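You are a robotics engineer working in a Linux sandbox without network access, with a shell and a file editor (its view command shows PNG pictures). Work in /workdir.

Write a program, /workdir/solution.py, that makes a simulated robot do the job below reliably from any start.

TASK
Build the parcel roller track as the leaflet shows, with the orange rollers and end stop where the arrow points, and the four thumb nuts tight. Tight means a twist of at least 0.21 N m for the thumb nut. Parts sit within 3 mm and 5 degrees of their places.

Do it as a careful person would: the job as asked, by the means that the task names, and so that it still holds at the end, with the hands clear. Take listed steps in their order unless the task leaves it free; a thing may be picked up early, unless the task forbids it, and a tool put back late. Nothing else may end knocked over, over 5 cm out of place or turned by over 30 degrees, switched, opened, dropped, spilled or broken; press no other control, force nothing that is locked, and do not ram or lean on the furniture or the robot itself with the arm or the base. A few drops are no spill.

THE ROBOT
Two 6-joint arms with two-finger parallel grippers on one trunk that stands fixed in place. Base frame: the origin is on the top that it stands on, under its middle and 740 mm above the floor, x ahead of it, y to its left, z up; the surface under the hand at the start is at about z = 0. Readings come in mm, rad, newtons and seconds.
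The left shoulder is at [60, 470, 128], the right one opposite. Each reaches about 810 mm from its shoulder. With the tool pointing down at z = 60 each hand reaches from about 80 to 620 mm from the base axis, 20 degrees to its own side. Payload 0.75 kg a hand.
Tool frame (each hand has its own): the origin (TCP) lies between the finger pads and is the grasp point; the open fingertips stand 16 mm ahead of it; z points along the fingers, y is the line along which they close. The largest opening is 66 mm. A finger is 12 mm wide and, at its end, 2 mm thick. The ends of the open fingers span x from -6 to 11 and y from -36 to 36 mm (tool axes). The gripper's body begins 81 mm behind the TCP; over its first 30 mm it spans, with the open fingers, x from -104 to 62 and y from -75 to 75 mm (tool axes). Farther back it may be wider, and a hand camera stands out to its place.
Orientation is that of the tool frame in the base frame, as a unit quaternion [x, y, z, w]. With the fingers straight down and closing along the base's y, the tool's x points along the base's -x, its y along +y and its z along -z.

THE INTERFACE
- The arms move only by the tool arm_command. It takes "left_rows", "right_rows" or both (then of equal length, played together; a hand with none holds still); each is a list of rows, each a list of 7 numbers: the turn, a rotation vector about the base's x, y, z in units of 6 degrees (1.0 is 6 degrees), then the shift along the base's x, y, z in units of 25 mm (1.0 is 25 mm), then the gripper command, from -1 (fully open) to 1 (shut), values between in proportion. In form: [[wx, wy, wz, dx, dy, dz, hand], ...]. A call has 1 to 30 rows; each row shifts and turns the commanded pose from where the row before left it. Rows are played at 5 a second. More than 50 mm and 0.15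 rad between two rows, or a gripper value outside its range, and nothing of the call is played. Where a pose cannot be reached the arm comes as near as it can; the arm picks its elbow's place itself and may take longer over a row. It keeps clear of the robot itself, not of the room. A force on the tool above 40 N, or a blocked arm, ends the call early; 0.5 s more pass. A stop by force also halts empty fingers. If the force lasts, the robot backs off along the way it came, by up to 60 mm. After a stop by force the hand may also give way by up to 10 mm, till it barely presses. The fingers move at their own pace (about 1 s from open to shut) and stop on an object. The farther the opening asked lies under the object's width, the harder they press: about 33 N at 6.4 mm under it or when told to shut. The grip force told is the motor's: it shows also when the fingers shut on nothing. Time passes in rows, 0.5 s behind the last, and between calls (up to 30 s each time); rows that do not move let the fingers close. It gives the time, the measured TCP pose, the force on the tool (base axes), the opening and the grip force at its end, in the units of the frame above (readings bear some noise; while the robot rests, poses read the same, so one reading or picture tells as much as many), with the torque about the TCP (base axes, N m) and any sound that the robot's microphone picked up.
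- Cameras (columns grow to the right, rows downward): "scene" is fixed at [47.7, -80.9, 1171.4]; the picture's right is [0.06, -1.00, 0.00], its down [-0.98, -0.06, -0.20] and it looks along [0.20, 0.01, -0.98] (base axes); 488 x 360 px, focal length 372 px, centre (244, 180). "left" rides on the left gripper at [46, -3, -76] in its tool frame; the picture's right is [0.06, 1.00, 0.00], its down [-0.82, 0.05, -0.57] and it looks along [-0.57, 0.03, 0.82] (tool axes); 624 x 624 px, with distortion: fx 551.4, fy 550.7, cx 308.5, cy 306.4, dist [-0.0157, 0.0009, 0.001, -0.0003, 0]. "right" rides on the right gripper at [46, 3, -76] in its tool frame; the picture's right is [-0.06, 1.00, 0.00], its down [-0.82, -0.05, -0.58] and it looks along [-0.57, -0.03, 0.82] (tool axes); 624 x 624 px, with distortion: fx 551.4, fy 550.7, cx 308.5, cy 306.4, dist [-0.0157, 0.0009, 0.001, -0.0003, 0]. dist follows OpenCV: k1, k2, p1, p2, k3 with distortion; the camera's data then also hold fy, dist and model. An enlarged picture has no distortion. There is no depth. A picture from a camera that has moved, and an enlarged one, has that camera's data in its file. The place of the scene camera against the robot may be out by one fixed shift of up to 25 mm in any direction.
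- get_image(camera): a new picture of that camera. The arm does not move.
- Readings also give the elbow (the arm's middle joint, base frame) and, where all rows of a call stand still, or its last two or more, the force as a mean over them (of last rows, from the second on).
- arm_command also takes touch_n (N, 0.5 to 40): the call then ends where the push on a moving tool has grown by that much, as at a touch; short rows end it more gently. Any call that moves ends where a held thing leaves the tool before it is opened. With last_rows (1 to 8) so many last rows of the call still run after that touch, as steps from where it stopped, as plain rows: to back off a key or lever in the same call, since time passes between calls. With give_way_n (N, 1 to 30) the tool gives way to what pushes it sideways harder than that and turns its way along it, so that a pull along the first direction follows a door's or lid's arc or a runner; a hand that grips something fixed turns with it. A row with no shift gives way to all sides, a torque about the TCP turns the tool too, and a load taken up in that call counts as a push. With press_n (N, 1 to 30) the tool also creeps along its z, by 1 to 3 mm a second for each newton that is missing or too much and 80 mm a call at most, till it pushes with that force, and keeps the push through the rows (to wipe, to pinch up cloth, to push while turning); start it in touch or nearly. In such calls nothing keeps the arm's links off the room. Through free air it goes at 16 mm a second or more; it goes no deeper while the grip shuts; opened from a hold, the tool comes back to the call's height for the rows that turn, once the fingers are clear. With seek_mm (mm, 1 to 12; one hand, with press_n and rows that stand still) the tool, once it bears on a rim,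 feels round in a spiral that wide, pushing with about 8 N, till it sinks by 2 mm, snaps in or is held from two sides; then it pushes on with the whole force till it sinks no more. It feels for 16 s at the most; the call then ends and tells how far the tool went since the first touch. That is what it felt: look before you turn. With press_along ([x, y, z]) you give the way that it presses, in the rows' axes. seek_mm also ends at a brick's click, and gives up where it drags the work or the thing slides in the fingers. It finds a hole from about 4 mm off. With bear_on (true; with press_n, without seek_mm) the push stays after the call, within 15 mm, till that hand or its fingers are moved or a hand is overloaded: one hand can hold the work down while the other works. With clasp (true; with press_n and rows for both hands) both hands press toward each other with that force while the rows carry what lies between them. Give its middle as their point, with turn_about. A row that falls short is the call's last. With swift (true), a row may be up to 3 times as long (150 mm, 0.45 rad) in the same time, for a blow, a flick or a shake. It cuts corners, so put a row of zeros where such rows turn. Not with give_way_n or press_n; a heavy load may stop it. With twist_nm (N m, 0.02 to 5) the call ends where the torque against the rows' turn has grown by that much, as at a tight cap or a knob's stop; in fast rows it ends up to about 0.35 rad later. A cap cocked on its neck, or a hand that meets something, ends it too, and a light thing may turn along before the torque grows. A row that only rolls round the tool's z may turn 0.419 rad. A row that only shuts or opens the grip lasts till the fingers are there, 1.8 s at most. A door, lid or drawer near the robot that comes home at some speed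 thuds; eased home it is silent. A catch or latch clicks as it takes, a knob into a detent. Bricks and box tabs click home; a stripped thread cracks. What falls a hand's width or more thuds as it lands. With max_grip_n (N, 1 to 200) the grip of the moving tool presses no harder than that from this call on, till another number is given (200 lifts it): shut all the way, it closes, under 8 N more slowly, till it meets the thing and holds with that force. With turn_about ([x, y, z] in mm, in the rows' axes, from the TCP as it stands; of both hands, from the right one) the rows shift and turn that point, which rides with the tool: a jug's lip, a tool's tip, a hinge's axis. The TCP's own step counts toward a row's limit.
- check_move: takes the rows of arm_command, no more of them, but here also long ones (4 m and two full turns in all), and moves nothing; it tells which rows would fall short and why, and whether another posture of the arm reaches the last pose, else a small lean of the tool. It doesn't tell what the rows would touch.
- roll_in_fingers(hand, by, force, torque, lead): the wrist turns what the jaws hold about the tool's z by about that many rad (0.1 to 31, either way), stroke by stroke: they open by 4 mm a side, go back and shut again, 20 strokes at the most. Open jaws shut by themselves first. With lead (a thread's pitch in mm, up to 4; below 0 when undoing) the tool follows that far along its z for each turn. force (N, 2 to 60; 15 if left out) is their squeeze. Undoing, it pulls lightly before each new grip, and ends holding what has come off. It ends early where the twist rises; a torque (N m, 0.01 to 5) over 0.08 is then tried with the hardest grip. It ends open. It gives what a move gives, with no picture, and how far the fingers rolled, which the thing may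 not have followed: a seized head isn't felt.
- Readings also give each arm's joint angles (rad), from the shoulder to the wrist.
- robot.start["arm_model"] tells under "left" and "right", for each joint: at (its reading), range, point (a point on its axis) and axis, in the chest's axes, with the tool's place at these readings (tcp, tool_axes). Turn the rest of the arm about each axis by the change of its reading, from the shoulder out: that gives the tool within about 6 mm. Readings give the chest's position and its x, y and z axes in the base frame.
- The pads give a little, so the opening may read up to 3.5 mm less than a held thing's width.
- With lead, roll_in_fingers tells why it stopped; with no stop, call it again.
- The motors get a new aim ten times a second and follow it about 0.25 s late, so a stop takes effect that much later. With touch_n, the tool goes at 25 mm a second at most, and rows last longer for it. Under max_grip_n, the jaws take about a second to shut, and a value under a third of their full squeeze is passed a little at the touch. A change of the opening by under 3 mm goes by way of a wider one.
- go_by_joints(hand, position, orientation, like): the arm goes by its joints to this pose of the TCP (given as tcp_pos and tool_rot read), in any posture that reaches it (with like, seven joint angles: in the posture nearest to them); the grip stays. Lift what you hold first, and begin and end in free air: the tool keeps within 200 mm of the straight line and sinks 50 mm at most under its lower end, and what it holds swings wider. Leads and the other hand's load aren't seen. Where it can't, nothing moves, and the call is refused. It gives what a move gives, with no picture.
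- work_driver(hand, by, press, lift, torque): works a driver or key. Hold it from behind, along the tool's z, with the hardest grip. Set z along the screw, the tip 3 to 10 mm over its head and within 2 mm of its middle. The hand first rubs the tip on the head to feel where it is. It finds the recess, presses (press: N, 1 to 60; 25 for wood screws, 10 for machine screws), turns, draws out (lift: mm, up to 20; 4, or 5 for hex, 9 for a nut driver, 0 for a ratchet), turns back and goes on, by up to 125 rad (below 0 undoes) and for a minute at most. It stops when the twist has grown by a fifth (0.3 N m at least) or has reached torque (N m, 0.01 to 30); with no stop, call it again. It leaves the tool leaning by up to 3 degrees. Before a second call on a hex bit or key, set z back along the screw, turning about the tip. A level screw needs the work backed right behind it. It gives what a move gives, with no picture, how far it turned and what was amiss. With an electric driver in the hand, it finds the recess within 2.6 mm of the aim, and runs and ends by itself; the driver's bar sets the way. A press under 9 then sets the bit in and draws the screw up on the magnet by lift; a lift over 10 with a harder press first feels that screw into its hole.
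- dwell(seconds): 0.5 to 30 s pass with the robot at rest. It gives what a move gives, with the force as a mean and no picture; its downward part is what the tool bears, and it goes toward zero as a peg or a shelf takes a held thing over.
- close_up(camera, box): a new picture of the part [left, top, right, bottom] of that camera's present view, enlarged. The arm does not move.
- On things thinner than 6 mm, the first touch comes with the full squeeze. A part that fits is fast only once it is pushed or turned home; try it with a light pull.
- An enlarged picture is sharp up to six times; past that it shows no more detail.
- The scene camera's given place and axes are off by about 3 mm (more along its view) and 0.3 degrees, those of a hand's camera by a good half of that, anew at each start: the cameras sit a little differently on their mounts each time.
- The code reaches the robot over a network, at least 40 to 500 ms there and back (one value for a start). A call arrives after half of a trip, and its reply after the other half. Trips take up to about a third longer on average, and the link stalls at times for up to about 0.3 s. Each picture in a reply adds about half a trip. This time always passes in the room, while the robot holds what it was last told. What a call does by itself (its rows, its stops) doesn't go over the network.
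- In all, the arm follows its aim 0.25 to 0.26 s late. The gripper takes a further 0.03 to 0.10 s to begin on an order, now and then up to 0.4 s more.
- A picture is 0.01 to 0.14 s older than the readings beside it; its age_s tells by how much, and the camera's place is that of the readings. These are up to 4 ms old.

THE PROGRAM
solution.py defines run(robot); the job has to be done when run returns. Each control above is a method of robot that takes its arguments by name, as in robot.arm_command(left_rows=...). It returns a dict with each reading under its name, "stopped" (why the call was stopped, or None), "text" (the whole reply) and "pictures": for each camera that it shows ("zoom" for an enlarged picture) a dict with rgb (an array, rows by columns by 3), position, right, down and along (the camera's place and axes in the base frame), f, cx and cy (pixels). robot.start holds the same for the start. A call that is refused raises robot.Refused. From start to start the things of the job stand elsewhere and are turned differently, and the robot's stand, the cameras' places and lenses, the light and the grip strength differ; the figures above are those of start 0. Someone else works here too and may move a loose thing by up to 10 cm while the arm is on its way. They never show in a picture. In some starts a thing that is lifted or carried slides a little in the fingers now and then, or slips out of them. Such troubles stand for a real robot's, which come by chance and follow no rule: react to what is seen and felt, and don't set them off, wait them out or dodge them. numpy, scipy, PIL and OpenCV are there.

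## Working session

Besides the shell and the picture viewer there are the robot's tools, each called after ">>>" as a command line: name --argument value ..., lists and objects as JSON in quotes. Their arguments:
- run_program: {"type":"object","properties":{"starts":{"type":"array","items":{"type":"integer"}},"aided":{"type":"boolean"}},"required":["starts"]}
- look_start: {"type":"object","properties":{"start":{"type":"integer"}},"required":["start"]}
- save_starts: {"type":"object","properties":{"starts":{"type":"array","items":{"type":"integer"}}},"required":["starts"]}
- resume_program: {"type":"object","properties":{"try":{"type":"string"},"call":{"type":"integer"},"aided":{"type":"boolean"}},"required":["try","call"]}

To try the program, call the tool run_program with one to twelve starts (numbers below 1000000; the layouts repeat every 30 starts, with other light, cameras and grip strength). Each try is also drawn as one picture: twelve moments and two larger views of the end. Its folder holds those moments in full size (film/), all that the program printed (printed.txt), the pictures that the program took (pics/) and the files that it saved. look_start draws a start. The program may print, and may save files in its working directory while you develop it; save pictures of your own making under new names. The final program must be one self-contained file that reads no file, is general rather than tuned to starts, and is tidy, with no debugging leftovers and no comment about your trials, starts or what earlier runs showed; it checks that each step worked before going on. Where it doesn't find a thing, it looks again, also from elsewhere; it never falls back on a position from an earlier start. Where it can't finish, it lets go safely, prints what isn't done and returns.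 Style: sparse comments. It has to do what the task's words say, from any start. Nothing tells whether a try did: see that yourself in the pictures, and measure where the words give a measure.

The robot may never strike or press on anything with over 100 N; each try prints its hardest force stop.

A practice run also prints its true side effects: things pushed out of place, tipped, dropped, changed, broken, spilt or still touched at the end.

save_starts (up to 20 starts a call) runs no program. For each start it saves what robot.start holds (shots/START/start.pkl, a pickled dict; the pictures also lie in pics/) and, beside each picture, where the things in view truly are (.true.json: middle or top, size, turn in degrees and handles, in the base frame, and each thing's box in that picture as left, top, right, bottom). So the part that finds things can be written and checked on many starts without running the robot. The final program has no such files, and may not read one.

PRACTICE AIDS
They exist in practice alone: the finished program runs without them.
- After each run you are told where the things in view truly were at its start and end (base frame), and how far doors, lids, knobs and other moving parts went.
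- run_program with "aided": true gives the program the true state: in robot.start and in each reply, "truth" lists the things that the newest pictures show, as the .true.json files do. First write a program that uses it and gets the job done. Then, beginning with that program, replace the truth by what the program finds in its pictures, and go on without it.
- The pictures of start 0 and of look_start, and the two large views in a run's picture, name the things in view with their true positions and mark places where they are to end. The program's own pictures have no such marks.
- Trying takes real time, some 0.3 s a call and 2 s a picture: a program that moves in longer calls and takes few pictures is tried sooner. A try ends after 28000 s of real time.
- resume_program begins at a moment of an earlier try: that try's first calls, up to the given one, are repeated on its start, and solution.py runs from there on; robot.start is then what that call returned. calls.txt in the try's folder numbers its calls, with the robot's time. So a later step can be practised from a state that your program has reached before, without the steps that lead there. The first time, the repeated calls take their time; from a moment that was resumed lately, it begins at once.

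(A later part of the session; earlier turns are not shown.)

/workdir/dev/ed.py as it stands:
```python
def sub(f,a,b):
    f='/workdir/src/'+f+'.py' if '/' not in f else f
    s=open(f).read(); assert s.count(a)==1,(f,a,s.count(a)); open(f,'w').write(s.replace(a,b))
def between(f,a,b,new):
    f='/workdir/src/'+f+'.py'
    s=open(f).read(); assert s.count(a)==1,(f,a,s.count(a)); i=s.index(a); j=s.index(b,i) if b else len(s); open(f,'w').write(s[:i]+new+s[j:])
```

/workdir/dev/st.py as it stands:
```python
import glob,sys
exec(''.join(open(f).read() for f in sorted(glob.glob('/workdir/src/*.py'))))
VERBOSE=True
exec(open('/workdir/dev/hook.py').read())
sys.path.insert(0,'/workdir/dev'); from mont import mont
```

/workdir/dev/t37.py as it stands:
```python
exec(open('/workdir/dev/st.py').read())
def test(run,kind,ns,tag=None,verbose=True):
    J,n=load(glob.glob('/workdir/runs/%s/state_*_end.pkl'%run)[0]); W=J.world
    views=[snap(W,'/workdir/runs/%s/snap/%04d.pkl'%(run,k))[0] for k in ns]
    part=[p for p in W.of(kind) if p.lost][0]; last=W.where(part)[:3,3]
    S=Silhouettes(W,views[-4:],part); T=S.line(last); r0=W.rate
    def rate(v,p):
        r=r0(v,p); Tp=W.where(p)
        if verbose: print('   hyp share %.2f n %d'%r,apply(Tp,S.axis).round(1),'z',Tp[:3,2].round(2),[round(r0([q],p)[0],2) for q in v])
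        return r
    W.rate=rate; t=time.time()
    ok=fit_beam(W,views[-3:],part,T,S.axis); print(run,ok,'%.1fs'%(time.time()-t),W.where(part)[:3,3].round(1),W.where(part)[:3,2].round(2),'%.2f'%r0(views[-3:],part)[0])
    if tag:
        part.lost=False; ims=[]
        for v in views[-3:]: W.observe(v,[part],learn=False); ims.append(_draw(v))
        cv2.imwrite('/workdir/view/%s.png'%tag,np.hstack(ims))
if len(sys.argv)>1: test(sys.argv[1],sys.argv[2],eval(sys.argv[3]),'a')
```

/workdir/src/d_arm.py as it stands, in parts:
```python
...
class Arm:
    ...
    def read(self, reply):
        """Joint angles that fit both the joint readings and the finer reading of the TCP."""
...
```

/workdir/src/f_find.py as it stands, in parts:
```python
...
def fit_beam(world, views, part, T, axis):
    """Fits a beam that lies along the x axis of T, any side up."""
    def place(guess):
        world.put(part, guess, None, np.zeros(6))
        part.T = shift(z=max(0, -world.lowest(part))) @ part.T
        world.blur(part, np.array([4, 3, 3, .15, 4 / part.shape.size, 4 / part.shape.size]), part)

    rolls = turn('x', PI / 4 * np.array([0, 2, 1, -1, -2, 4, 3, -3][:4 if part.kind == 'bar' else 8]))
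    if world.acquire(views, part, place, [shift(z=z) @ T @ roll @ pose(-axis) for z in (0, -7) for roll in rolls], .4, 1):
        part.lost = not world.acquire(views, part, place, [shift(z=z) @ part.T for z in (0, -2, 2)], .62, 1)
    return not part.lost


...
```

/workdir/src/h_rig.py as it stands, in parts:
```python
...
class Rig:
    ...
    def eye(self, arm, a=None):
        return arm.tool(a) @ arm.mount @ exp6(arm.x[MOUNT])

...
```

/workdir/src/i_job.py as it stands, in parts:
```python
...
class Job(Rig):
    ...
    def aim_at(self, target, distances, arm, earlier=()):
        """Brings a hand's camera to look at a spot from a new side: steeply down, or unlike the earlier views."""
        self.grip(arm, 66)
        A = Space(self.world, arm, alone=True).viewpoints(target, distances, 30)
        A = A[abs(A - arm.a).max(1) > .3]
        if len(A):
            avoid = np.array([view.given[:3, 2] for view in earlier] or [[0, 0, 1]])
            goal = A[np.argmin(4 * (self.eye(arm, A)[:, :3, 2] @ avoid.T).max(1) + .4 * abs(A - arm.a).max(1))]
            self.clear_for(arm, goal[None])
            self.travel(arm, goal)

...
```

```bash
cd /workdir && python3 - <<'E'
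exec(open('/workdir/dev/ed.py').read())
sub('f_find','''for z in (0, -7) for roll in rolls], .4, 1):''','''for z in (0, -6, -12) for roll in rolls], .4, 1):''')
sub('f_find','''for z in (0, -2, 2)], .62, 1)''','''for z in (0, -2, 2)], .48, 1)''')
sub('i_job','''        A = A[abs(A - arm.a).max(1) > .3]
        if len(A):''','''        A = A[(abs(A - arm.a).max(1) > .3) & (self.eye(arm, A)[:, 2, 2] < -.72)] if len(A) else A
        if len(A):''')
E
python3 dev/t37.py 032_start0 rail "[73,77,80,83]" | tail -1; python3 dev/t37.py 032_start2 rail "[83,87,90,93]" | tail -1; python3 dev/t37.py 030_start18 rail "[128,107,110,113]" | tail -1;  python3 dev/t37.py 030_start10 bar "[436,436,439,442]" | tail -1; cat dev/mk.sh; cat dev/b.sh
```

```text
032_start0 True 9.7s [ 325.8 -221.2    8.7] [-0.06 -1.    0.  ] 0.51
032_start2 True 7.7s [297.8 231.4   9.2] [-0.09  1.   -0.01] 0.49
#!/bin/bash
# usage: mk.sh [extra python file]
cd /workdir; cat src/*.py > solution.py
printf '\nVERBOSE = True\nRESUME = None\nEXPERIMENT = lambda job: job.build()\n' >> solution.py
cat dev/hook.py >> solution.py
[ -n "$1" ] && cat "$1" >> solution.py
python3 -c "import ast;ast.parse(open('/workdir/solution.py').read())"
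#!/bin/bash
# usage: b.sh NNN -> troubles in each start
for d in /workdir/runs/$1_*; do echo "## $(basename $d) $(grep -E '^==' $d/log.txt | tail -1)"; grep -nE "^(Try|   \[|\S*Error|END|\S*Trouble|Not|   thread False|   tighten False)|relay" $d/log.txt | grep -v "torque grew" | cut -c1-${2:-150}; doneTraceback (most recent call last):
  File "/workdir/dev/t37.py", line 17, in <module>
    if len(sys.argv)>1: test(sys.argv[1],sys.argv[2],eval(sys.argv[3]),'a')
                        ~~~~^^^^^^^^^^^^^^^^^^^^^^^^^^^^^^^^^^^^^^^^^^^^^^^
  File "/workdir/dev/t37.py", line 5, in test
    part=[p for p in W.of(kind) if p.lost][0]; last=W.where(part)[:3,3]
         ~~~~~~~~~~~~~~~~~~~~~~~~~~~~~~~~~^^^
IndexError: list index out of range
Traceback (most recent call last):
  File "/workdir/dev/t37.py", line 17, in <module>
    if len(sys.argv)>1: test(sys.argv[1],sys.argv[2],eval(sys.argv[3]),'a')
                        ~~~~^^^^^^^^^^^^^^^^^^^^^^^^^^^^^^^^^^^^^^^^^^^^^^^
  File "/workdir/dev/t37.py", line 5, in test
    part=[p for p in W.of(kind) if p.lost][0]; last=W.where(part)[:3,3]
         ~~~~~~~~~~~~~~~~~~~~~~~~~~~~~~~~~^^^
IndexError: list index out of range
```

```bash
cd /workdir && python3 dev/names.py | grep -v "unused local"; dev/mk.sh; df -h /workdir | tail -1; ls runs | head -50; du -sh runs
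```

```text
unused globals {'run', 'TABLE', 'finger_shape'}
stored, never read {'fit'}
longest line 145
/dev/vda        252G  9.4G   72G  12% /
003_start0
004_start0
005_start0
006_start0
007_start0
008_start0
008_start19
008_start3
008_start8
009_start0
009_start1
009_start11
009_start13
009_start19
009_start23
009_start26
009_start28
009_start3
009_start6
010_start0
011_start0
012_start0
013_start0
014_start0
015_start0
016_start0
017_start0
018_start0
019_start0
019_start3
020_start0
021_start0
022_start0
023_start0
024_start0
025_start0
026_start1
026_start2
026_start3
026_start4
026_start5
026_start6
026_start7
026_start8
027_start10
027_start11
027_start12
027_start13
027_start14
027_start15
7.0G	runs
```

>>> run_program --starts '[14,16,19,20,1,3,4,5,6,7,8,21]' --aided true

```text
start 14: the program ran to its end; ended at 1696 s after 1180 calls; force stops 0; side effects: none; picture: runs/033_start14/film.png
truly, at the start (base frame, mm): track bed middle [183.0, 26.0, 39.0], turned -106.0 degrees; notched rail middle [381.0, 235.0, 15.0], turned 0.0 degrees; guide bar middle [196.0, 283.0, 8.0], turned -1.0 degrees; spacer middle [330.0, -101.0, 6.0], turned 50.0 degrees; notched rail middle [399.0, -223.0, 15.0], turned 2.0 degrees; guide bar middle [280.0, -275.0, 8.0], turned -174.0 degrees; spacer middle [401.0, 186.0, 6.0], turned -19.0 degrees; end stop middle [456.0, -19.0, 12.0], turned 3.0 degrees; steel roller middle [257.0, 400.0, 24.0], turned 0.0 degrees; steel roller middle [369.0, 400.0, 24.0], turned 0.0 degrees; steel roller middle [371.0, -380.0, 24.0], turned 0.0 degrees; steel roller middle [425.0, 400.0, 24.0], turned 0.0 degrees; brake roller middle [315.0, 400.0, 24.0], turned 0.0 degrees; brake roller middle [313.0,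 -380.0, 24.0], turned 0.0 degrees; thumb nut middle [458.0, 194.0, 8.0], turned 80.0 degrees; thumb nut middle [404.0, 27.0, 8.0], turned 69.0 degrees
truly, at the end (base frame, mm): track bed middle [183.0, 26.0, 39.0], turned -106.0 degrees; notched rail middle [124.0, 42.0, 26.0], turned -106.0 degrees; guide bar middle [126.0, 42.0, 49.0], turned -106.0 degrees; notched rail middle [241.0, 9.0, 26.0], turned 74.0 degrees; guide bar middle [241.0, 9.0, 49.0], turned -106.0 degrees; spacer middle [164.0, 179.0, 63.0], turned -95.0 degrees; end stop middle [145.0, -111.0, 69.0], turned -106.0 degrees; steel roller middle [211.0, 130.0, 33.0], turned 74.0 degrees; steel roller middle [173.0, -10.0, 33.0], turned -106.0 degrees; steel roller middle [201.0, 95.0, 33.0], turned 74.0 degrees; steel roller middle [182.0, 25.0, 33.0], turned 74.0 degrees; steel roller middle [193.0, 60.0, 33.0], turned 74.0 degrees; brake roller middle [165.0, -45.0, 33.0], turned 74.0 degrees; brake roller middle [155.0, -79.0, 33.0], turned -106.0 degrees; thumb nut middle [164.0, 179.0, 76.0], turned 135.0 degrees; thumb nut middle [87.0, -95.0, 76.0], turned 31.0 degrees
Done: the track is built and its nuts are tight.
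END call 1180 t 1695.8 cpu 115 MB 226

start 16: the program ran to its end; ended at 1688 s after 1111 calls; force stops 0; side effects: none; picture: runs/033_start16/film.png
truly, at the start (base frame, mm): track bed middle [153.0, 37.0, 39.0], turned 84.0 degrees; notched rail middle [370.0, 254.0, 15.0], turned -1.0 degrees; guide bar middle [370.0, 297.0, 8.0], turned -1.0 degrees; spacer middle [495.0, 338.0, 6.0], turned -2.0 degrees; notched rail middle [274.0, -192.0, 15.0], turned 177.0 degrees; guide bar middle [392.0, -250.0, 8.0], turned -2.0 degrees; spacer middle [408.0, -82.0, 6.0], turned -172.0 degrees; end stop middle [500.0, 36.0, 12.0], turned -1.0 degrees; steel roller middle [257.0, 400.0, 24.0], turned 0.0 degrees; steel roller middle [257.0, -380.0, 24.0], turned 0.0 degrees; steel roller middle [369.0, 400.0, 24.0], turned 0.0 degrees; steel roller middle [371.0, -380.0, 24.0], turned 0.0 degrees; steel roller middle [425.0, 400.0, 24.0], turned 0.0 degrees; brake roller middle [315.0, 400.0, 24.0], turned 0.0 degrees; brake roller middle [313.0, -380.0, 24.0], turned 0.0 degrees; thumb nut middle [431.0, 169.0, 8.0], turned -126.0 degrees
truly, at the end (base frame, mm): track bed middle [153.0, 37.0, 39.0], turned 84.0 degrees; notched rail middle [213.0, 31.0, 26.0], turned -96.0 degrees; guide bar middle [94.0, 44.0, 49.0], turned -96.0 degrees; spacer middle [79.0, -98.0, 63.0], turned -26.0 degrees; notched rail middle [93.0, 43.0, 26.0], turned -96.0 degrees; guide bar middle [212.0, 31.0, 49.0], turned 84.0 degrees; spacer middle [198.0, -110.0, 63.0], turned -129.0 degrees; end stop middle [168.0, 179.0, 69.0], turned -96.0 degrees; steel roller middle [159.0, 72.0, 33.0], turned 84.0 degrees; steel roller middle [144.0, -71.0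, 33.0], turned -96.0 degrees; steel roller middle [155.0, 36.0, 33.0], turned 84.0 degrees; steel roller middle [148.0, -35.0, 33.0], turned -96.0 degrees; steel roller middle [151.0, 0.0, 33.0], turned 84.0 degrees; brake roller middle [167.0, 143.0, 33.0], turned -96.0 degrees; brake roller middle [163.0, 108.0, 33.0], turned -96.0 degrees; thumb nut middle [228.0, 172.0, 76.0], turned -77.0 degrees
Giving up: the thumb nuts do not get into place
Not done: thumb nut
END call 1111 t 1687.5 cpu 248 MB 222

start 19: the program ran to its end; ended at 1892 s after 1056 calls; force stops 0; side effects: none; picture: runs/033_start19/film.png
truly, at the start (base frame, mm): track bed middle [288.0, 132.0, 39.0], turned -85.0 degrees; notched rail middle [364.0, 354.0, 15.0], turned -1.0 degrees; guide bar middle [401.0, 397.0, 8.0], turned 2.0 degrees; notched rail middle [233.0, -109.0, 15.0], turned 173.0 degrees; guide bar middle [381.0, -170.0, 8.0], turned 0.0 degrees; spacer middle [417.0, 72.0, 6.0], turned 49.0 degrees; end stop middle [482.0, 139.0, 12.0], turned -7.0 degrees; steel roller middle [257.0, 500.0, 24.0], turned 0.0 degrees; steel roller middle [257.0, -280.0, 24.0], turned 0.0 degrees; steel roller middle [369.0, 500.0, 24.0], turned 0.0 degrees; steel roller middle [371.0, -280.0, 24.0], turned 0.0 degrees; steel roller middle [425.0, 500.0, 24.0], turned 0.0 degrees; brake roller middle [315.0, 500.0, 24.0], turned 0.0 degrees; brake roller middle [313.0, -280.0, 24.0], turned 0.0 degrees; thumb nut middle [418.0, 142.0, 8.0], turned -139.0 degrees; thumb nut middle [408.0, 20.0, 8.0], turned 84.0 degrees
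truly, at the end (base frame, mm): track bed middle [288.0, 131.0, 39.0], turned -85.0 degrees; notched rail middle [347.0, 137.0, 26.0], turned -85.0 degrees; guide bar middle [348.0, 136.0, 49.0], turned -85.0 degrees; spacer middle [217.0, 268.0, 63.0], turned 127.0 degrees; notched rail middle [228.0, 127.0, 26.0], turned -85.0 degrees; guide bar middle [228.0, 127.0, 49.0], turned 95.0 degrees; spacer middle [336.0, 277.0, 63.0], turned 27.0 degrees; end stop middle [299.0, -9.0, 69.0], turned 95.0 degrees; steel roller middle [284.0, 168.0, 33.0], turned -85.0 degrees; steel roller middle [286.0, 132.0, 33.0], turned 95.0 degrees; steel roller middle [277.0, 239.0, 33.0], turned -85.0 degrees; steel roller middle [288.0, 95.0, 33.0], turned 95.0 degrees; steel roller middle [281.0, 203.0, 33.0], turned -85.0 degrees; brake roller middle [292.0, 59.0, 33.0], turned -85.0 degrees; brake roller middle [295.0, 25.0, 33.0], turned -85.0 degrees; thumb nut middle [239.0, -15.0, 76.0], turned -23.0 degrees
Done: the track is built and its nuts are tight.
END call 1056 t 1891.7 cpu 133 MB 233

start 20: the program ran to its end; ended at 2043 s after 1353 calls; force stops 0; side effects: none; picture: runs/033_start20/film.png
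truly, at the start (base frame, mm): track bed middle [287.0, 64.0, 39.0], turned -87.0 degrees; notched rail middle [122.0, 212.0, 15.0], turned 92.0 degrees; guide bar middle [322.0, 298.0, 8.0], turned 14.0 degrees; notched rail middle [423.0, -176.0, 15.0], turned 3.0 degrees; guide bar middle [381.0, -220.0, 8.0], turned 0.0 degrees; end stop middle [481.0, 60.0, 12.0], turned 0.0 degrees; steel roller middle [257.0, 450.0, 24.0], turned 0.0 degrees; steel roller middle [257.0, -330.0, 24.0], turned 0.0 degrees; steel roller middle [369.0, 450.0, 24.0], turned 0.0 degrees; steel roller middle [371.0, -330.0, 24.0], turned 0.0 degrees; steel roller middle [425.0, 450.0, 24.0], turned 0.0 degrees; brake roller middle [315.0, 450.0, 24.0], turned 0.0 degrees; brake roller middle [313.0, -330.0, 24.0], turned 0.0 degrees; thumb nut middle [404.0, 174.0, 8.0], turned -75.0 degrees; thumb nut middle [489.0, 456.0, 8.0], turned 154.0 degrees; thumb nut middle [498.0, -262.0, 8.0], turned -88.0 degrees
truly, at the end (base frame, mm): track bed middle [285.0, 65.0, 39.0], turned -87.0 degrees; notched rail middle [345.0, 69.0, 26.0], turned 93.0 degrees; guide bar middle [345.0, 68.0, 49.0], turned -87.0 degrees; spacer middle [218.0, 204.0, 63.0], turned 16.0 degrees; notched rail middle [226.0, 62.0, 26.0], turned 93.0 degrees; guide bar middle [225.0, 61.0, 49.0], turned 93.0 degrees; spacer middle [338.0, 209.0, 63.0], turned -61.0 degrees; end stop middle [293.0, -78.0, 69.0], turned -87.0 degrees; steel roller middle [278.0, 173.0, 33.0], turned 93.0 degrees; steel roller middle [284.0, 65.0, 33.0], turned 93.0 degrees; steel roller middle [282.0, 101.0, 33.0], turned 93.0 degrees; steel roller middle [286.0, 29.0, 33.0], turned -87.0 degrees; steel roller middle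 [280.0, 137.0, 33.0], turned 93.0 degrees; brake roller middle [288.0, -7.0, 33.0], turned 93.0 degrees; brake roller middle [290.0, -43.0, 33.0], turned -87.0 degrees; thumb nut middle [218.0, 203.0, 76.0], turned 72.0 degrees
Done: the track is built and its nuts are tight.
END call 1353 t 2042.7 cpu 209 MB 246

start 1: the program ran to its end; ended at 1896 s after 1152 calls; force stops 0; side effects: none; picture: runs/033_start1/film.png
truly, at the start (base frame, mm): track bed middle [204.0, 79.0, 39.0], turned -96.0 degrees; notched rail middle [320.0, 287.0, 15.0], turned 2.0 degrees; guide bar middle [474.0, 500.0, 8.0], turned 83.0 degrees; spacer middle [386.0, 140.0, 6.0], turned 113.0 degrees; notched rail middle [322.0, -174.0, 15.0], turned -1.0 degrees; guide bar middle [248.0, -228.0, 8.0], turned 4.0 degrees; spacer middle [408.0, -77.0, 6.0], turned -4.0 degrees; end stop middle [432.0, 83.0, 12.0], turned 0.0 degrees; steel roller middle [207.0, 450.0, 24.0], turned 0.0 degrees; steel roller middle [207.0, -330.0, 24.0], turned 0.0 degrees; steel roller middle [319.0, 450.0, 24.0], turned 0.0 degrees; steel roller middle [321.0, -330.0, 24.0], turned 0.0 degrees; steel roller middle [375.0, 450.0, 24.0], turned 0.0 degrees; brake roller middle [265.0, 450.0, 24.0], turned 0.0 degrees; brake roller middle [263.0, -330.0, 24.0], turned 0.0 degrees; thumb nut middle [358.0, 49.0, 8.0], turned -74.0 degrees
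truly, at the end (base frame, mm): track bed middle [203.0, 79.0, 39.0], turned -96.0 degrees; notched rail middle [263.0, 73.0, 26.0], turned -96.0 degrees; guide bar middle [264.0, 72.0, 49.0], turned -96.0 degrees; spacer middle [157.0, 226.0, 63.0], turned 62.0 degrees; notched rail middle [144.0, 85.0, 26.0], turned 84.0 degrees; guide bar middle [143.0, 84.0, 49.0], turned 84.0 degrees; spacer middle [277.0, 214.0, 63.0], turned -50.0 degrees; end stop middle [189.0, -62.0, 69.0], turned 84.0 degrees; steel roller middle [212.0, 187.0, 33.0], turned 84.0 degrees; steel roller middle [198.0, 43.0, 33.0], turned -96.0 degrees; steel roller middle [205.0, 115.0, 33.0], turned 84.0 degrees; steel roller middle [202.0, 79.0, 33.0], turned -96.0 degrees; steel roller middle [209.0, 150.0, 33.0], turned 84.0 degrees; brake roller middle [195.0, 8.0, 33.0], turned 84.0 degrees; brake roller middle [191.0, -28.0, 33.0], turned -96.0 degrees; thumb nut middle [277.0, 214.0, 76.0], turned 19.0 degrees
Done: the track is built and its nuts are tight.
END call 1152 t 1896.3 cpu 118 MB 229

start 3: the program ran to its end; ended at 1757 s after 1006 calls; force stops 1, the hardest at 40 N; side effects: none; picture: runs/033_start3/film.png
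truly, at the start (base frame, mm): track bed middle [224.0, 5.0, 39.0], turned 96.0 degrees; notched rail middle [381.0, 254.0, 15.0], turned -1.0 degrees; guide bar middle [354.0, 305.0, 8.0], turned -2.0 degrees; spacer middle [427.0, -114.0, 6.0], turned 64.0 degrees; notched rail middle [347.0, -227.0, 15.0], turned 2.0 degrees; guide bar middle [328.0, -278.0, 8.0], turned 5.0 degrees; spacer middle [397.0, 40.0, 6.0], turned 45.0 degrees; end stop middle [487.0, -15.0, 12.0], turned -6.0 degrees; steel roller middle [257.0, 400.0, 24.0], turned 0.0 degrees; steel roller middle [257.0, -380.0, 24.0], turned 0.0 degrees; steel roller middle [369.0, 400.0, 24.0], turned 0.0 degrees; steel roller middle [371.0, -380.0, 24.0], turned 0.0 degrees; steel roller middle [425.0, 400.0, 24.0], turned 0.0 degrees; brake roller middle [315.0, 400.0, 24.0], turned 0.0 degrees; brake roller middle [313.0, -380.0, 24.0], turned 0.0 degrees; thumb nut middle [541.0, 384.0, 8.0], turned 8.0 degrees
truly, at the end (base frame, mm): track bed middle [224.0, 6.0, 39.0], turned 96.0 degrees; notched rail middle [283.0, 11.0, 26.0], turned -84.0 degrees; guide bar middle [283.0, 11.0, 49.0], turned -84.0 degrees; notched rail middle [165.0, 0.0, 26.0], turned 96.0 degrees; guide bar middle [165.0, 0.0, 49.0], turned 96.0 degrees; spacer middle [298.0, -130.0, 63.0], turned 80.0 degrees; end stop middle [209.0, 148.0, 69.0], turned 96.0 degrees; steel roller middle [220.0, 42.0, 33.0], turned 96.0 degrees; steel roller middle [235.0, -102.0, 33.0], turned -84.0 degrees; steel roller middle [224.0, 6.0, 33.0], turned 96.0 degrees; steel roller middle [232.0, -66.0, 33.0], turned -84.0 degrees; steel roller middle [227.0, -30.0, 33.0], turned 96.0 degrees; brake roller middle [213.0,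 113.0, 33.0], turned 96.0 degrees; brake roller middle [216.0, 78.0, 33.0], turned -84.0 degrees; thumb nut middle [149.0, 141.0, 76.0], turned 36.0 degrees; thumb nut middle [269.0, 153.0, 76.0], turned -64.0 degrees
Done: the track is built and its nuts are tight.
END call 1006 t 1756.9 cpu 106 MB 229

start 4: the program ran to its end; ended at 2000 s after 1073 calls; force stops 2, the hardest at 40 N; side effects: none; picture: runs/033_start4/film.png
truly, at the start (base frame, mm): track bed middle [232.0, 25.0, 39.0], turned -75.0 degrees; notched rail middle [358.0, 242.0, 15.0], turned -5.0 degrees; guide bar middle [441.0, 305.0, 8.0], turned -1.0 degrees; spacer middle [476.0, -131.0, 6.0], turned 32.0 degrees; notched rail middle [381.0, -215.0, 15.0], turned 0.0 degrees; guide bar middle [330.0, -261.0, 8.0], turned 3.0 degrees; spacer middle [434.0, -135.0, 6.0], turned 7.0 degrees; end stop middle [422.0, -32.0, 12.0], turned 145.0 degrees; steel roller middle [257.0, 400.0, 24.0], turned 0.0 degrees; steel roller middle [257.0, -380.0, 24.0], turned 0.0 degrees; steel roller middle [369.0, 400.0, 24.0], turned 0.0 degrees; steel roller middle [371.0, -380.0, 24.0], turned 0.0 degrees; steel roller middle [425.0, 400.0, 24.0], turned 0.0 degrees; brake roller middle [315.0, 400.0, 24.0], turned 0.0 degrees; brake roller middle [313.0, -380.0, 24.0], turned 0.0 degrees; thumb nut middle [398.0, 177.0, 8.0], turned -152.0 degrees
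truly, at the end (base frame, mm): track bed middle [232.0, 25.0, 39.0], turned -76.0 degrees; notched rail middle [290.0, 40.0, 26.0], turned -76.0 degrees; guide bar middle [290.0, 40.0, 49.0], turned -76.0 degrees; spacer middle [138.0, 147.0, 63.0], turned 120.0 degrees; notched rail middle [173.0, 9.0, 26.0], turned 104.0 degrees; guide bar middle [174.0, 9.0, 49.0], turned 104.0 degrees; end stop middle [268.0, -112.0, 69.0], turned 104.0 degrees; steel roller middle [205.0, 128.0, 33.0], turned 104.0 degrees; steel roller middle [241.0, -10.0, 33.0], turned -76.0 degrees; steel roller middle [223.0, 59.0, 33.0], turned 105.0 degrees; steel roller middle [232.0, 24.0, 33.0], turned -76.0 degrees; steel roller middle [213.0, 94.0, 33.0], turned 105.0 degrees; brake roller middle [252.0, -45.0, 33.0], turned 105.0 degrees; brake roller middle [260.0, -80.0, 33.0], turned -76.0 degrees; thumb nut middle [139.0, 147.0, 76.0], turned -104.0 degrees; thumb nut middle [326.0, -98.0, 76.0], turned 152.0 degrees
Done: the track is built and its nuts are tight.
END call 1073 t 1999.7 cpu 156 MB 232

start 5: the program ran to its end; ended at 1768 s after 1022 calls; force stops 0; side effects: none; picture: runs/033_start5/film.png
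truly, at the start (base frame, mm): track bed middle [288.0, 44.0, 39.0], turned 94.0 degrees; notched rail middle [320.0, 243.0, 15.0], turned 179.0 degrees; guide bar middle [263.0, 295.0, 8.0], turned 177.0 degrees; spacer middle [583.0, 271.0, 6.0], turned -23.0 degrees; notched rail middle [299.0, -213.0, 15.0], turned 3.0 degrees; guide bar middle [425.0, -262.0, 8.0], turned 1.0 degrees; spacer middle [310.0, -150.0, 6.0], turned 173.0 degrees; end stop middle [478.0, 14.0, 12.0], turned 6.0 degrees; steel roller middle [257.0, 400.0, 24.0], turned 0.0 degrees; steel roller middle [257.0, -380.0, 24.0], turned 0.0 degrees; steel roller middle [369.0, 400.0, 24.0], turned 0.0 degrees; steel roller middle [371.0, -380.0, 24.0], turned 0.0 degrees; steel roller middle [425.0, 400.0, 24.0], turned 0.0 degrees; brake roller middle [315.0, 400.0, 24.0], turned 0.0 degrees; brake roller middle [313.0, -380.0, 24.0], turned 0.0 degrees; thumb nut middle [415.0, 105.0, 8.0], turned 22.0 degrees
truly, at the end (base frame, mm): track bed middle [287.0, 45.0, 39.0], turned 94.0 degrees; notched rail middle [347.0, 49.0, 26.0], turned 94.0 degrees; guide bar middle [346.0, 49.0, 49.0], turned 94.0 degrees; spacer middle [236.0, -101.0, 63.0], turned -66.0 degrees; notched rail middle [228.0, 41.0, 26.0], turned 94.0 degrees; guide bar middle [227.0, 41.0, 49.0], turned 94.0 degrees; spacer middle [355.0, -93.0, 63.0], turned -109.0 degrees; end stop middle [278.0, 187.0, 69.0], turned -86.0 degrees; steel roller middle [292.0, 9.0, 33.0], turned 94.0 degrees; steel roller middle [294.0, -26.0, 33.0], turned -86.0 degrees; steel roller middle [283.0, 81.0, 33.0], turned 94.0 degrees; steel roller middle [297.0, -63.0, 33.0], turned -86.0 degrees; steel roller middle [286.0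, 45.0, 33.0], turned 94.0 degrees; brake roller middle [278.0, 153.0, 33.0], turned 94.0 degrees; brake roller middle [281.0, 117.0, 33.0], turned 94.0 degrees; thumb nut middle [218.0, 182.0, 76.0], turned 112.0 degrees
Done: the track is built and its nuts are tight.
END call 1022 t 1767.4 cpu 109 MB 223

start 6: the program ran to its end; ended at 1863 s after 1207 calls; force stops 0; side effects: none; picture: runs/033_start6/film.png
truly, at the start (base frame, mm): track bed middle [293.0, 2.0, 39.0], turned -88.0 degrees; notched rail middle [275.0, 224.0, 15.0], turned 4.0 degrees; guide bar middle [400.0, 302.0, 8.0], turned -2.0 degrees; notched rail middle [343.0, -232.0, 15.0], turned -1.0 degrees; guide bar middle [437.0, -281.0, 8.0], turned -1.0 degrees; end stop middle [491.0, 7.0, 12.0], turned -5.0 degrees; steel roller middle [257.0, 400.0, 24.0], turned 0.0 degrees; steel roller middle [257.0, -380.0, 24.0], turned 0.0 degrees; steel roller middle [369.0, 400.0, 24.0], turned 0.0 degrees; steel roller middle [371.0, -380.0, 24.0], turned 0.0 degrees; steel roller middle [425.0, 400.0, 24.0], turned 0.0 degrees; brake roller middle [315.0, 400.0, 24.0], turned 0.0 degrees; brake roller middle [313.0, -380.0, 24.0], turned 0.0 degrees; thumb nut middle [612.0, 328.0, 8.0], turned -19.0 degrees; thumb nut middle [484.0, 171.0, 8.0], turned -142.0 degrees; thumb nut middle [422.0, -162.0, 8.0], turned 17.0 degrees
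truly, at the end (base frame, mm): track bed middle [292.0, 2.0, 39.0], turned -88.0 degrees; notched rail middle [352.0, 5.0, 26.0], turned -88.0 degrees; guide bar middle [352.0, 5.0, 49.0], turned -87.0 degrees; notched rail middle [233.0, 0.0, 26.0], turned -88.0 degrees; guide bar middle [233.0, 0.0, 49.0], turned 92.0 degrees; spacer middle [346.0, 147.0, 63.0], turned 158.0 degrees; end stop middle [298.0, -140.0, 69.0], turned -88.0 degrees; steel roller middle [289.0, 75.0, 33.0], turned 92.0 degrees; steel roller middle [294.0, -34.0, 33.0], turned -88.0 degrees; steel roller middle [288.0, 111.0, 33.0], turned 92.0 degrees; steel roller middle [293.0, 3.0, 33.0], turned -88.0 degrees; steel roller middle [291.0, 39.0, 33.0], turned 92.0 degrees; brake roller middle [296.0, -69.0, 33.0], turned -88.0 degrees; brake roller middle [297.0, -106.0, 33.0], turned -88.0 degrees; thumb nut middle [346.0, 147.0, 76.0], turned 91.0 degrees; thumb nut middle [226.0, 141.0, 76.0], turned -23.0 degrees
Done: the track is built and its nuts are tight.
END call 1207 t 1863.2 cpu 191 MB 230

start 7: the program ran to its end; ended at 655 s after 251 calls; force stops 1, the hardest at 48 N; side effects: none; picture: runs/033_start7/film.png
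truly, at the start (base frame, mm): track bed middle [309.0, 37.0, 39.0], turned -94.0 degrees; notched rail middle [280.0, 234.0, 15.0], turned -2.0 degrees; guide bar middle [272.0, 283.0, 8.0], turned -4.0 degrees; spacer middle [139.0, 138.0, 6.0], turned -72.0 degrees; notched rail middle [378.0, -221.0, 15.0], turned 0.0 degrees; guide bar middle [393.0, -264.0, 8.0], turned 1.0 degrees; spacer middle [105.0, -119.0, 6.0], turned -156.0 degrees; end stop middle [501.0, -14.0, 12.0], turned -4.0 degrees; steel roller middle [257.0, 400.0, 24.0], turned 0.0 degrees; steel roller middle [257.0, -380.0, 24.0], turned 0.0 degrees; steel roller middle [369.0, 400.0, 24.0], turned 0.0 degrees; steel roller middle [371.0, -380.0, 24.0], turned 0.0 degrees; steel roller middle [425.0, 400.0, 24.0], turned 0.0 degrees; brake roller middle [315.0, 400.0, 24.0], turned 0.0 degrees; thumb nut middle [519.0, 304.0, 8.0], turned -55.0 degrees; thumb nut middle [434.0, -61.0, 8.0], turned 44.0 degrees
truly, at the end (base frame, mm): track bed middle [309.0, 37.0, 39.0], turned -94.0 degrees; notched rail middle [185.0, 59.0, 15.0], turned 90.0 degrees; guide bar middle [272.0, 283.0, 8.0], turned -4.0 degrees; spacer middle [139.0, 138.0, 6.0], turned -72.0 degrees; notched rail middle [378.0, -221.0, 15.0], turned 0.0 degrees; guide bar middle [393.0, -264.0, 8.0], turned 1.0 degrees; spacer middle [105.0, -119.0, 6.0], turned -156.0 degrees; end stop middle [501.0, -14.0, 12.0], turned -4.0 degrees; steel roller middle [257.0, 400.0, 24.0], turned 0.0 degrees; steel roller middle [257.0, -380.0, 24.0], turned 0.0 degrees; steel roller middle [369.0, 400.0, 24.0], turned 0.0 degrees; steel roller middle [371.0, -380.0, 24.0], turned 0.0 degrees; steel roller middle [425.0,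 400.0, 24.0], turned 0.0 degrees; brake roller middle [315.0, 400.0, 24.0], turned 0.0 degrees; brake roller middle [313.0, -380.0, 24.0], turned 0.0 degrees; thumb nut middle [519.0, 304.0, 8.0], turned -55.0 degrees
Giving up: the notched rails do not get into place
Not done: notched rail, notched rail, guide bar, guide bar, end stop, brake roller, brake roller, steel roller, steel roller, steel roller, steel roller, steel roller, thumb nut, thumb nut, thumb nut, thumb nut, spacer, spacer
END call 251 t 654.9 cpu 268 MB 227

start 8: the program ran to its end; ended at 1714 s after 1149 calls; force stops 0; side effects: none; picture: runs/033_start8/film.png
truly, at the start (base frame, mm): track bed middle [251.0, 60.0, 39.0], turned -90.0 degrees; notched rail middle [170.0, 300.0, 15.0], turned -1.0 degrees; guide bar middle [371.0, 353.0, 8.0], turned 3.0 degrees; spacer middle [126.0, 101.0, 6.0], turned 112.0 degrees; notched rail middle [310.0, -142.0, 15.0], turned 2.0 degrees; guide bar middle [102.0, -237.0, 8.0], turned -180.0 degrees; spacer middle [125.0, 201.0, 6.0], turned -112.0 degrees; end stop middle [415.0, 148.0, 12.0], turned -175.0 degrees; steel roller middle [207.0, 450.0, 24.0], turned 0.0 degrees; steel roller middle [207.0, -330.0, 24.0], turned 0.0 degrees; steel roller middle [319.0, 450.0, 24.0], turned 0.0 degrees; steel roller middle [321.0, -330.0, 24.0], turned 0.0 degrees; steel roller middle [375.0, 450.0, 24.0], turned 0.0 degrees; brake roller middle [265.0, 450.0, 24.0], turned 0.0 degrees; brake roller middle [263.0, -330.0, 24.0], turned 0.0 degrees; thumb nut middle [436.0, -15.0, 8.0], turned 126.0 degrees
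truly, at the end (base frame, mm): track bed middle [250.0, 60.0, 39.0], turned -90.0 degrees; notched rail middle [309.0, 60.0, 26.0], turned -90.0 degrees; guide bar middle [310.0, 60.0, 49.0], turned -90.0 degrees; spacer middle [309.0, 203.0, 63.0], turned 97.0 degrees; notched rail middle [189.0, 59.0, 26.0], turned 90.0 degrees; guide bar middle [189.0, 59.0, 49.0], turned -90.0 degrees; spacer middle [189.0, 201.0, 63.0], turned -158.0 degrees; end stop middle [251.0, -82.0, 69.0], turned -90.0 degrees; steel roller middle [249.0, 132.0, 33.0], turned 90.0 degrees; steel roller middle [249.0, 23.0, 33.0], turned -89.0 degrees; steel roller middle [249.0, 167.0, 33.0], turned 91.0 degrees; steel roller middle [250.0, 60.0, 33.0], turned -90.0 degrees; steel roller middle [249.0, 96.0, 33.0], turned 90.0 degrees; brake roller middle [251.0, -13.0, 33.0], turned 91.0 degrees; brake roller middle [251.0, -49.0, 33.0], turned -89.0 degrees; thumb nut middle [311.0, -82.0, 76.0], turned -40.0 degrees
Done: the track is built and its nuts are tight.
END call 1149 t 1713.5 cpu 148 MB 224

start 21: the program ran to its end; ended at 802 s after 344 calls; force stops 0; side effects: none; picture: runs/033_start21/film.png
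truly, at the start (base frame, mm): track bed middle [247.0, 10.0, 39.0], turned 86.0 degrees; notched rail middle [360.0, 252.0, 15.0], turned -1.0 degrees; guide bar middle [342.0, 296.0, 8.0], turned -2.0 degrees; spacer middle [430.0, 4.0, 6.0], turned 40.0 degrees; notched rail middle [365.0, -223.0, 15.0], turned -1.0 degrees; guide bar middle [361.0, -279.0, 8.0], turned 1.0 degrees; spacer middle [443.0, 82.0, 6.0], turned -62.0 degrees; end stop middle [496.0, 49.0, 12.0], turned 1.0 degrees; steel roller middle [257.0, 400.0, 24.0], turned 0.0 degrees; steel roller middle [257.0, -380.0, 24.0], turned 0.0 degrees; steel roller middle [369.0, 400.0, 24.0], turned 0.0 degrees; steel roller middle [371.0, -380.0, 24.0], turned 0.0 degrees; steel roller middle [425.0, 400.0, 24.0], turned 0.0 degrees; brake roller middle [315.0, 400.0, 24.0], turned 0.0 degrees; brake roller middle [313.0, -380.0, 24.0], turned 0.0 degrees; thumb nut middle [397.0, 146.0, 8.0], turned 25.0 degrees
truly, at the end (base frame, mm): track bed middle [247.0, 10.0, 39.0], turned 86.0 degrees; notched rail middle [307.0, 6.0, 26.0], turned -94.0 degrees; guide bar middle [342.0, 296.0, 8.0], turned -2.0 degrees; spacer middle [430.0, 4.0, 6.0], turned 40.0 degrees; notched rail middle [181.0, -19.0, 66.0], turned 86.0 degrees; guide bar middle [361.0, -279.0, 8.0], turned 1.0 degrees; spacer middle [443.0, 82.0, 6.0], turned -62.0 degrees; end stop middle [496.0, 49.0, 12.0], turned 1.0 degrees; steel roller middle [257.0, 400.0, 24.0], turned 0.0 degrees; steel roller middle [257.0, -380.0, 24.0], turned 0.0 degrees; steel roller middle [369.0, 400.0, 24.0], turned 0.0 degrees; steel roller middle [371.0, -380.0, 24.0], turned 0.0 degrees; steel roller middle [425.0, 400.0, 24.0],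 turned 0.0 degrees; brake roller middle [315.0, 400.0, 24.0], turned 0.0 degrees; brake roller middle [313.0, -380.0, 24.0], turned 0.0 degrees; thumb nut middle [397.0, 146.0, 8.0], turned 25.0 degrees
Giving up: the notched rails do not get into place
Not done: notched rail, guide bar, guide bar, end stop, brake roller, brake roller, steel roller, steel roller, steel roller, steel roller, steel roller, thumb nut, thumb nut, thumb nut, thumb nut, spacer, spacer
END call 344 t 801.8 cpu 438 MB 224
```

```bash
cd /workdir; dev/b.sh 033 130 | awk '!/^[0-9]+:Trying again/ {print; last=""; next} {k=$0; sub(/^[0-9]+:/,"",k); if (k!=last) print; last=k}'
```

```text
## 033_start1 == nut call 1029 t 1682 lost []
95:Trying again: the notched rail is not where it was
685:   tighten False twist 0.16 room 5.6 h 68.6
710:Trying again: the thumb nut is not to be seen in the fingers
793:   thread False z 86.2 [ 0.5 -1.3 -2.6]
838:END call 1152 t 1896.3 cpu 118 MB 229
## 033_start14 == nut call 1010 t 1444 lost []
631:   thread False z 84.9 [ 0.6 -0.2 -2.9]
640:   thread False z 82.4 [ 0.9  0.2 -2.7]
738:   tighten False twist 0.18 room 5.6 h 68.8
755:  pick nut at [406.  20.   0.] cost 15.5: left x-4 face0 tilt20 relay(305,-60)
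799:   thread False z 84.9 [-1.  -1.8 -2.4]
870:END call 1180 t 1695.8 cpu 115 MB 226
## 033_start16 == nut call 1098 t 1657 lost []
175:Trying again: the steel roller is not where it was
321:Trying again: the brake roller is not where it was
455:Trying again: the end stop has to be taken another way
731:   tighten False twist 0.20 room 5.6 h 68.7
746:Trying again: no arm can bring a thumb nut to its place
815:Not done: thumb nut
816:END call 1111 t 1687.5 cpu 248 MB 222
## 033_start19 == nut call 953 t 1686 lost []
366:   [430] arm_command stopped=stopped in row 1 (left hand): the held thing left the tool | 
367:Trying again: the right arm stopped in row 1 (left hand): the held thing left the tool; the commanded pose is now the measured
406:   [471] arm_command stopped=stopped in row 1 (left hand): the held thing left the tool | 
407:Trying again: the left arm stopped in row 1 (left hand): the held thing left the tool; the commanded pose is now the measured 
791:END call 1056 t 1891.7 cpu 133 MB 233
## 033_start20 == nut call 1213 t 1799 lost []
422:  pick stop at [480.  61.  -0.] cost 12.9: left x-2 face0 tilt20 relay(155,-60)
466:Trying again: the end stop is not where it was
512:Trying again: a end stop is not to be found
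783:   thread False z 82.0 [-0.4  0.  -3.4]
849:   thread False z 82.3 [-0.4 -0.3 -3.5]
946:  pick nut at [416.  22.  -0.] cost 13.9: left x-2 face0 tilt10 relay(155,-60)
987:   thread False z 86.0 [-0.5 -0.6 -2.8]
998:   thread False z 86.4 [-0.3  0.1 -2.8]
1049:END call 1353 t 2042.7 cpu 209 MB 246
## 033_start21 == rail call 330 t 750 lost []
189:Trying again: the notched rail does not go in
298:  instead right x1 face0 tilt0 relay(215,-210)
300:Trying again: no free way for the right arm
301:  instead right x1 face0 tilt0 relay(215,-210)
303:Trying again: no free way for the right arm
304:  instead right x1 face0 tilt0 relay(350,-90)
306:Trying again: no free way for the right arm
307:  instead right x1 face0 tilt0 relay(365,-135)
309:Trying again: no free way for the right arm
310:  instead right x1 face0 tilt0 relay(380,-90)
312:Trying again: no free way for the right arm
313:  instead right x1 face0 tilt0 relay(380,-90)
315:Trying again: no free way for the right arm
316:  instead right x1 face0 tilt0 relay(125,-150)
318:Trying again: no free way for the right arm
319:  instead right x1 face0 tilt0 relay(110,-75)
321:Trying again: no free way for the right arm
322:  instead right x1 face0 tilt0 relay(350,-90)
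324:Trying again: no free way for the right arm
325:  instead right x1 face0 tilt0 relay(350,0)
327:Trying again: no free way for the right arm
328:  instead right x1 face0 tilt0 relay(350,0)
330:Trying again: no free way for the right arm
331:  instead right x1 face0 tilt0 relay(365,-135)
333:Trying again: no free way for the right arm
334:  instead right x1 face0 tilt0 relay(200,-195)
336:Trying again: no free way for the right arm
337:  instead right x1 face0 tilt0 relay(200,-195)
339:Trying again: no free way for the right arm
340:  instead right x1 face0 tilt0 relay(125,-150)
342:Trying again: no free way for the right arm
344:  instead right x1 face0 tilt0 relay(350,-90)
346:   [334] arm_command stopped=stopped in row 26 (right hand): the force on the tool changed by as much as was asked | 
350:Not done: notched rail, guide bar, guide bar, end stop, brake roller, brake roller, steel roller, steel roller, steel roller, 
351:END call 344 t 801.8 cpu 438 MB 224
## 033_start3 == nut call 895 t 1534 lost []
496:Trying again: the thumb nut is not where it was
522:   [613] arm_command stopped=stopped in row 3 (right hand): the force on the tool passed its limit at 40 N (the readings are f
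523:   thread False z 82.7 [ 0.1  0.6 -2.5]
733:END call 1006 t 1756.9 cpu 106 MB 229
## 033_start4 == nut call 939 t 1715 lost []
436:  pick spacer at [ 433. -137.   -0.] cost 13.6: right x0 face0 tilt10 relay(365,0)
499:   [598] arm_command stopped=stopped in row 5 (right hand): the force on the tool passed its limit at 40 N (the readings are f
500:   thread False z 82.3 [ 0.8  0.2 -3.4]
507:   [606] arm_command stopped=stopped in row 5 (right hand): the force on the tool passed its limit at 40 N (the readings are f
508:   thread False z 82.4 [-0.8 -0.3 -2.2]
521:   thread False z 81.9 [ 0.8  2.3 -3.5]
587:   thread False z 83.1 [-0.1 -0.5 -2.9]
678:  pick nut at [488. 145.  -0.] cost 14.0: left x-2 face0 tilt10 relay(125,-75)
714:   thread False z 84.8 [-1.  -1.6 -1.5]
771:END call 1073 t 1999.7 cpu 156 MB 232
## 033_start5 == nut call 898 t 1528 lost []
570:   thread False z 82.5 [-0.3 -0.1 -2.7]
692:   thread False z 82.9 [ 0.4  0.  -3.8]
737:END call 1022 t 1767.4 cpu 109 MB 223
## 033_start6 == nut call 1080 t 1640 lost []
98:Trying again: the notched rail is not to be seen in the fingers
107:  instead right x1 face0 tilt0 relay(170,-60)
110:Trying again: the notched rail is not to be seen in the fingers
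116:  instead right x1 face0 tilt0 relay(125,-120)
119:Trying again: the notched rail is not to be seen in the fingers
125:  instead right x1 face0 tilt0 relay(170,-165)
687:   thread False z 83.3 [ 0.2  0.7 -3.1]
701:   thread False z 84.6 [ 0.4  0.5 -2.8]
809:  pick nut at [613. 328.   0.] cost 12.8: left x-2 face0 tilt10 relay(170,0)
853:   thread False z 83.8 [-1.2 -0.1 -2.4]
907:END call 1207 t 1863.2 cpu 191 MB 230
## 033_start7 == rail call 238 t 611 lost []
70:Trying again: the notched rail is not to be seen in the fingers
79:  instead left x0 face0 tilt10 relay(185,60)
82:Trying again: the notched rail is not to be seen in the fingers
88:  instead left x0 face0 tilt10 relay(170,-60)
91:Trying again: the notched rail is not to be seen in the fingers
97:  instead left x0 face0 tilt10 relay(140,15)
100:Trying again: the notched rail is not to be seen in the fingers
106:  instead left x0 face0 tilt10 relay(125,90)
109:Trying again: the notched rail is not to be seen in the fingers
115:  instead left x0 face0 tilt10 relay(200,210)
118:Trying again: the notched rail is not to be seen in the fingers
124:  instead left x0 face0 tilt10 relay(455,90)
127:Trying again: the notched rail is not to be seen in the fingers
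133:  instead left x0 face0 tilt10 relay(200,210)
136:Trying again: the notched rail is not to be seen in the fingers
142:  instead left x0 face0 tilt10 relay(110,195)
145:Trying again: the notched rail is not to be seen in the fingers
151:  instead left x0 face0 tilt10 relay(185,60)
154:Trying again: the notched rail is not to be seen in the fingers
160:  instead left x0 face0 tilt10 relay(155,105)
163:Trying again: the notched rail is not to be seen in the fingers
169:  instead left x0 face0 tilt10 relay(125,90)
172:Trying again: the notched rail is not to be seen in the fingers
178:  instead left x0 face0 tilt10 relay(155,105)
181:Trying again: the notched rail is not to be seen in the fingers
187:  instead left x0 face0 tilt10 relay(170,-60)
190:Trying again: the notched rail is not to be seen in the fingers
196:  instead left x0 face0 tilt10 relay(440,120)
199:Trying again: the notched rail is not to be seen in the fingers
205:  instead left x0 face0 tilt10 relay(140,15)
208:Trying again: the notched rail is not to be seen in the fingers
214:  instead left x0 face0 tilt10 relay(425,15)
216:Trying again: no free way for the left arm
218:  instead left x0 face0 tilt10 relay(185,45)
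222:   [247] arm_command stopped=stopped in row 3 (left hand): the force on the tool passed its limit at 48 N (the readings are fr
224:Not done: notched rail, notched rail, guide bar, guide bar, end stop, brake roller, brake roller, steel roller, steel roller, 
225:END call 251 t 654.9 cpu 268 MB 227
## 033_start8 == nut call 1045 t 1534 lost []
337:Trying again: the guide bar has to be taken another way
618:  pick nut at [437. -13.   0.] cost 13.9: right x4 face0 tilt20 relay(110,-180)
622:Trying again: the thumb nut is not where it was
658:Trying again: a thumb nut is not to be found
663:  pick nut at [442. -17.   0.] cost 14.0: right x-4 face0 tilt20 relay(290,-165)
736:  pick nut at [385.  -2.  -0.] cost 13.0: left x2 face0 tilt10 relay(125,120)
810:END call 1149 t 1713.5 cpu 148 MB 224
```

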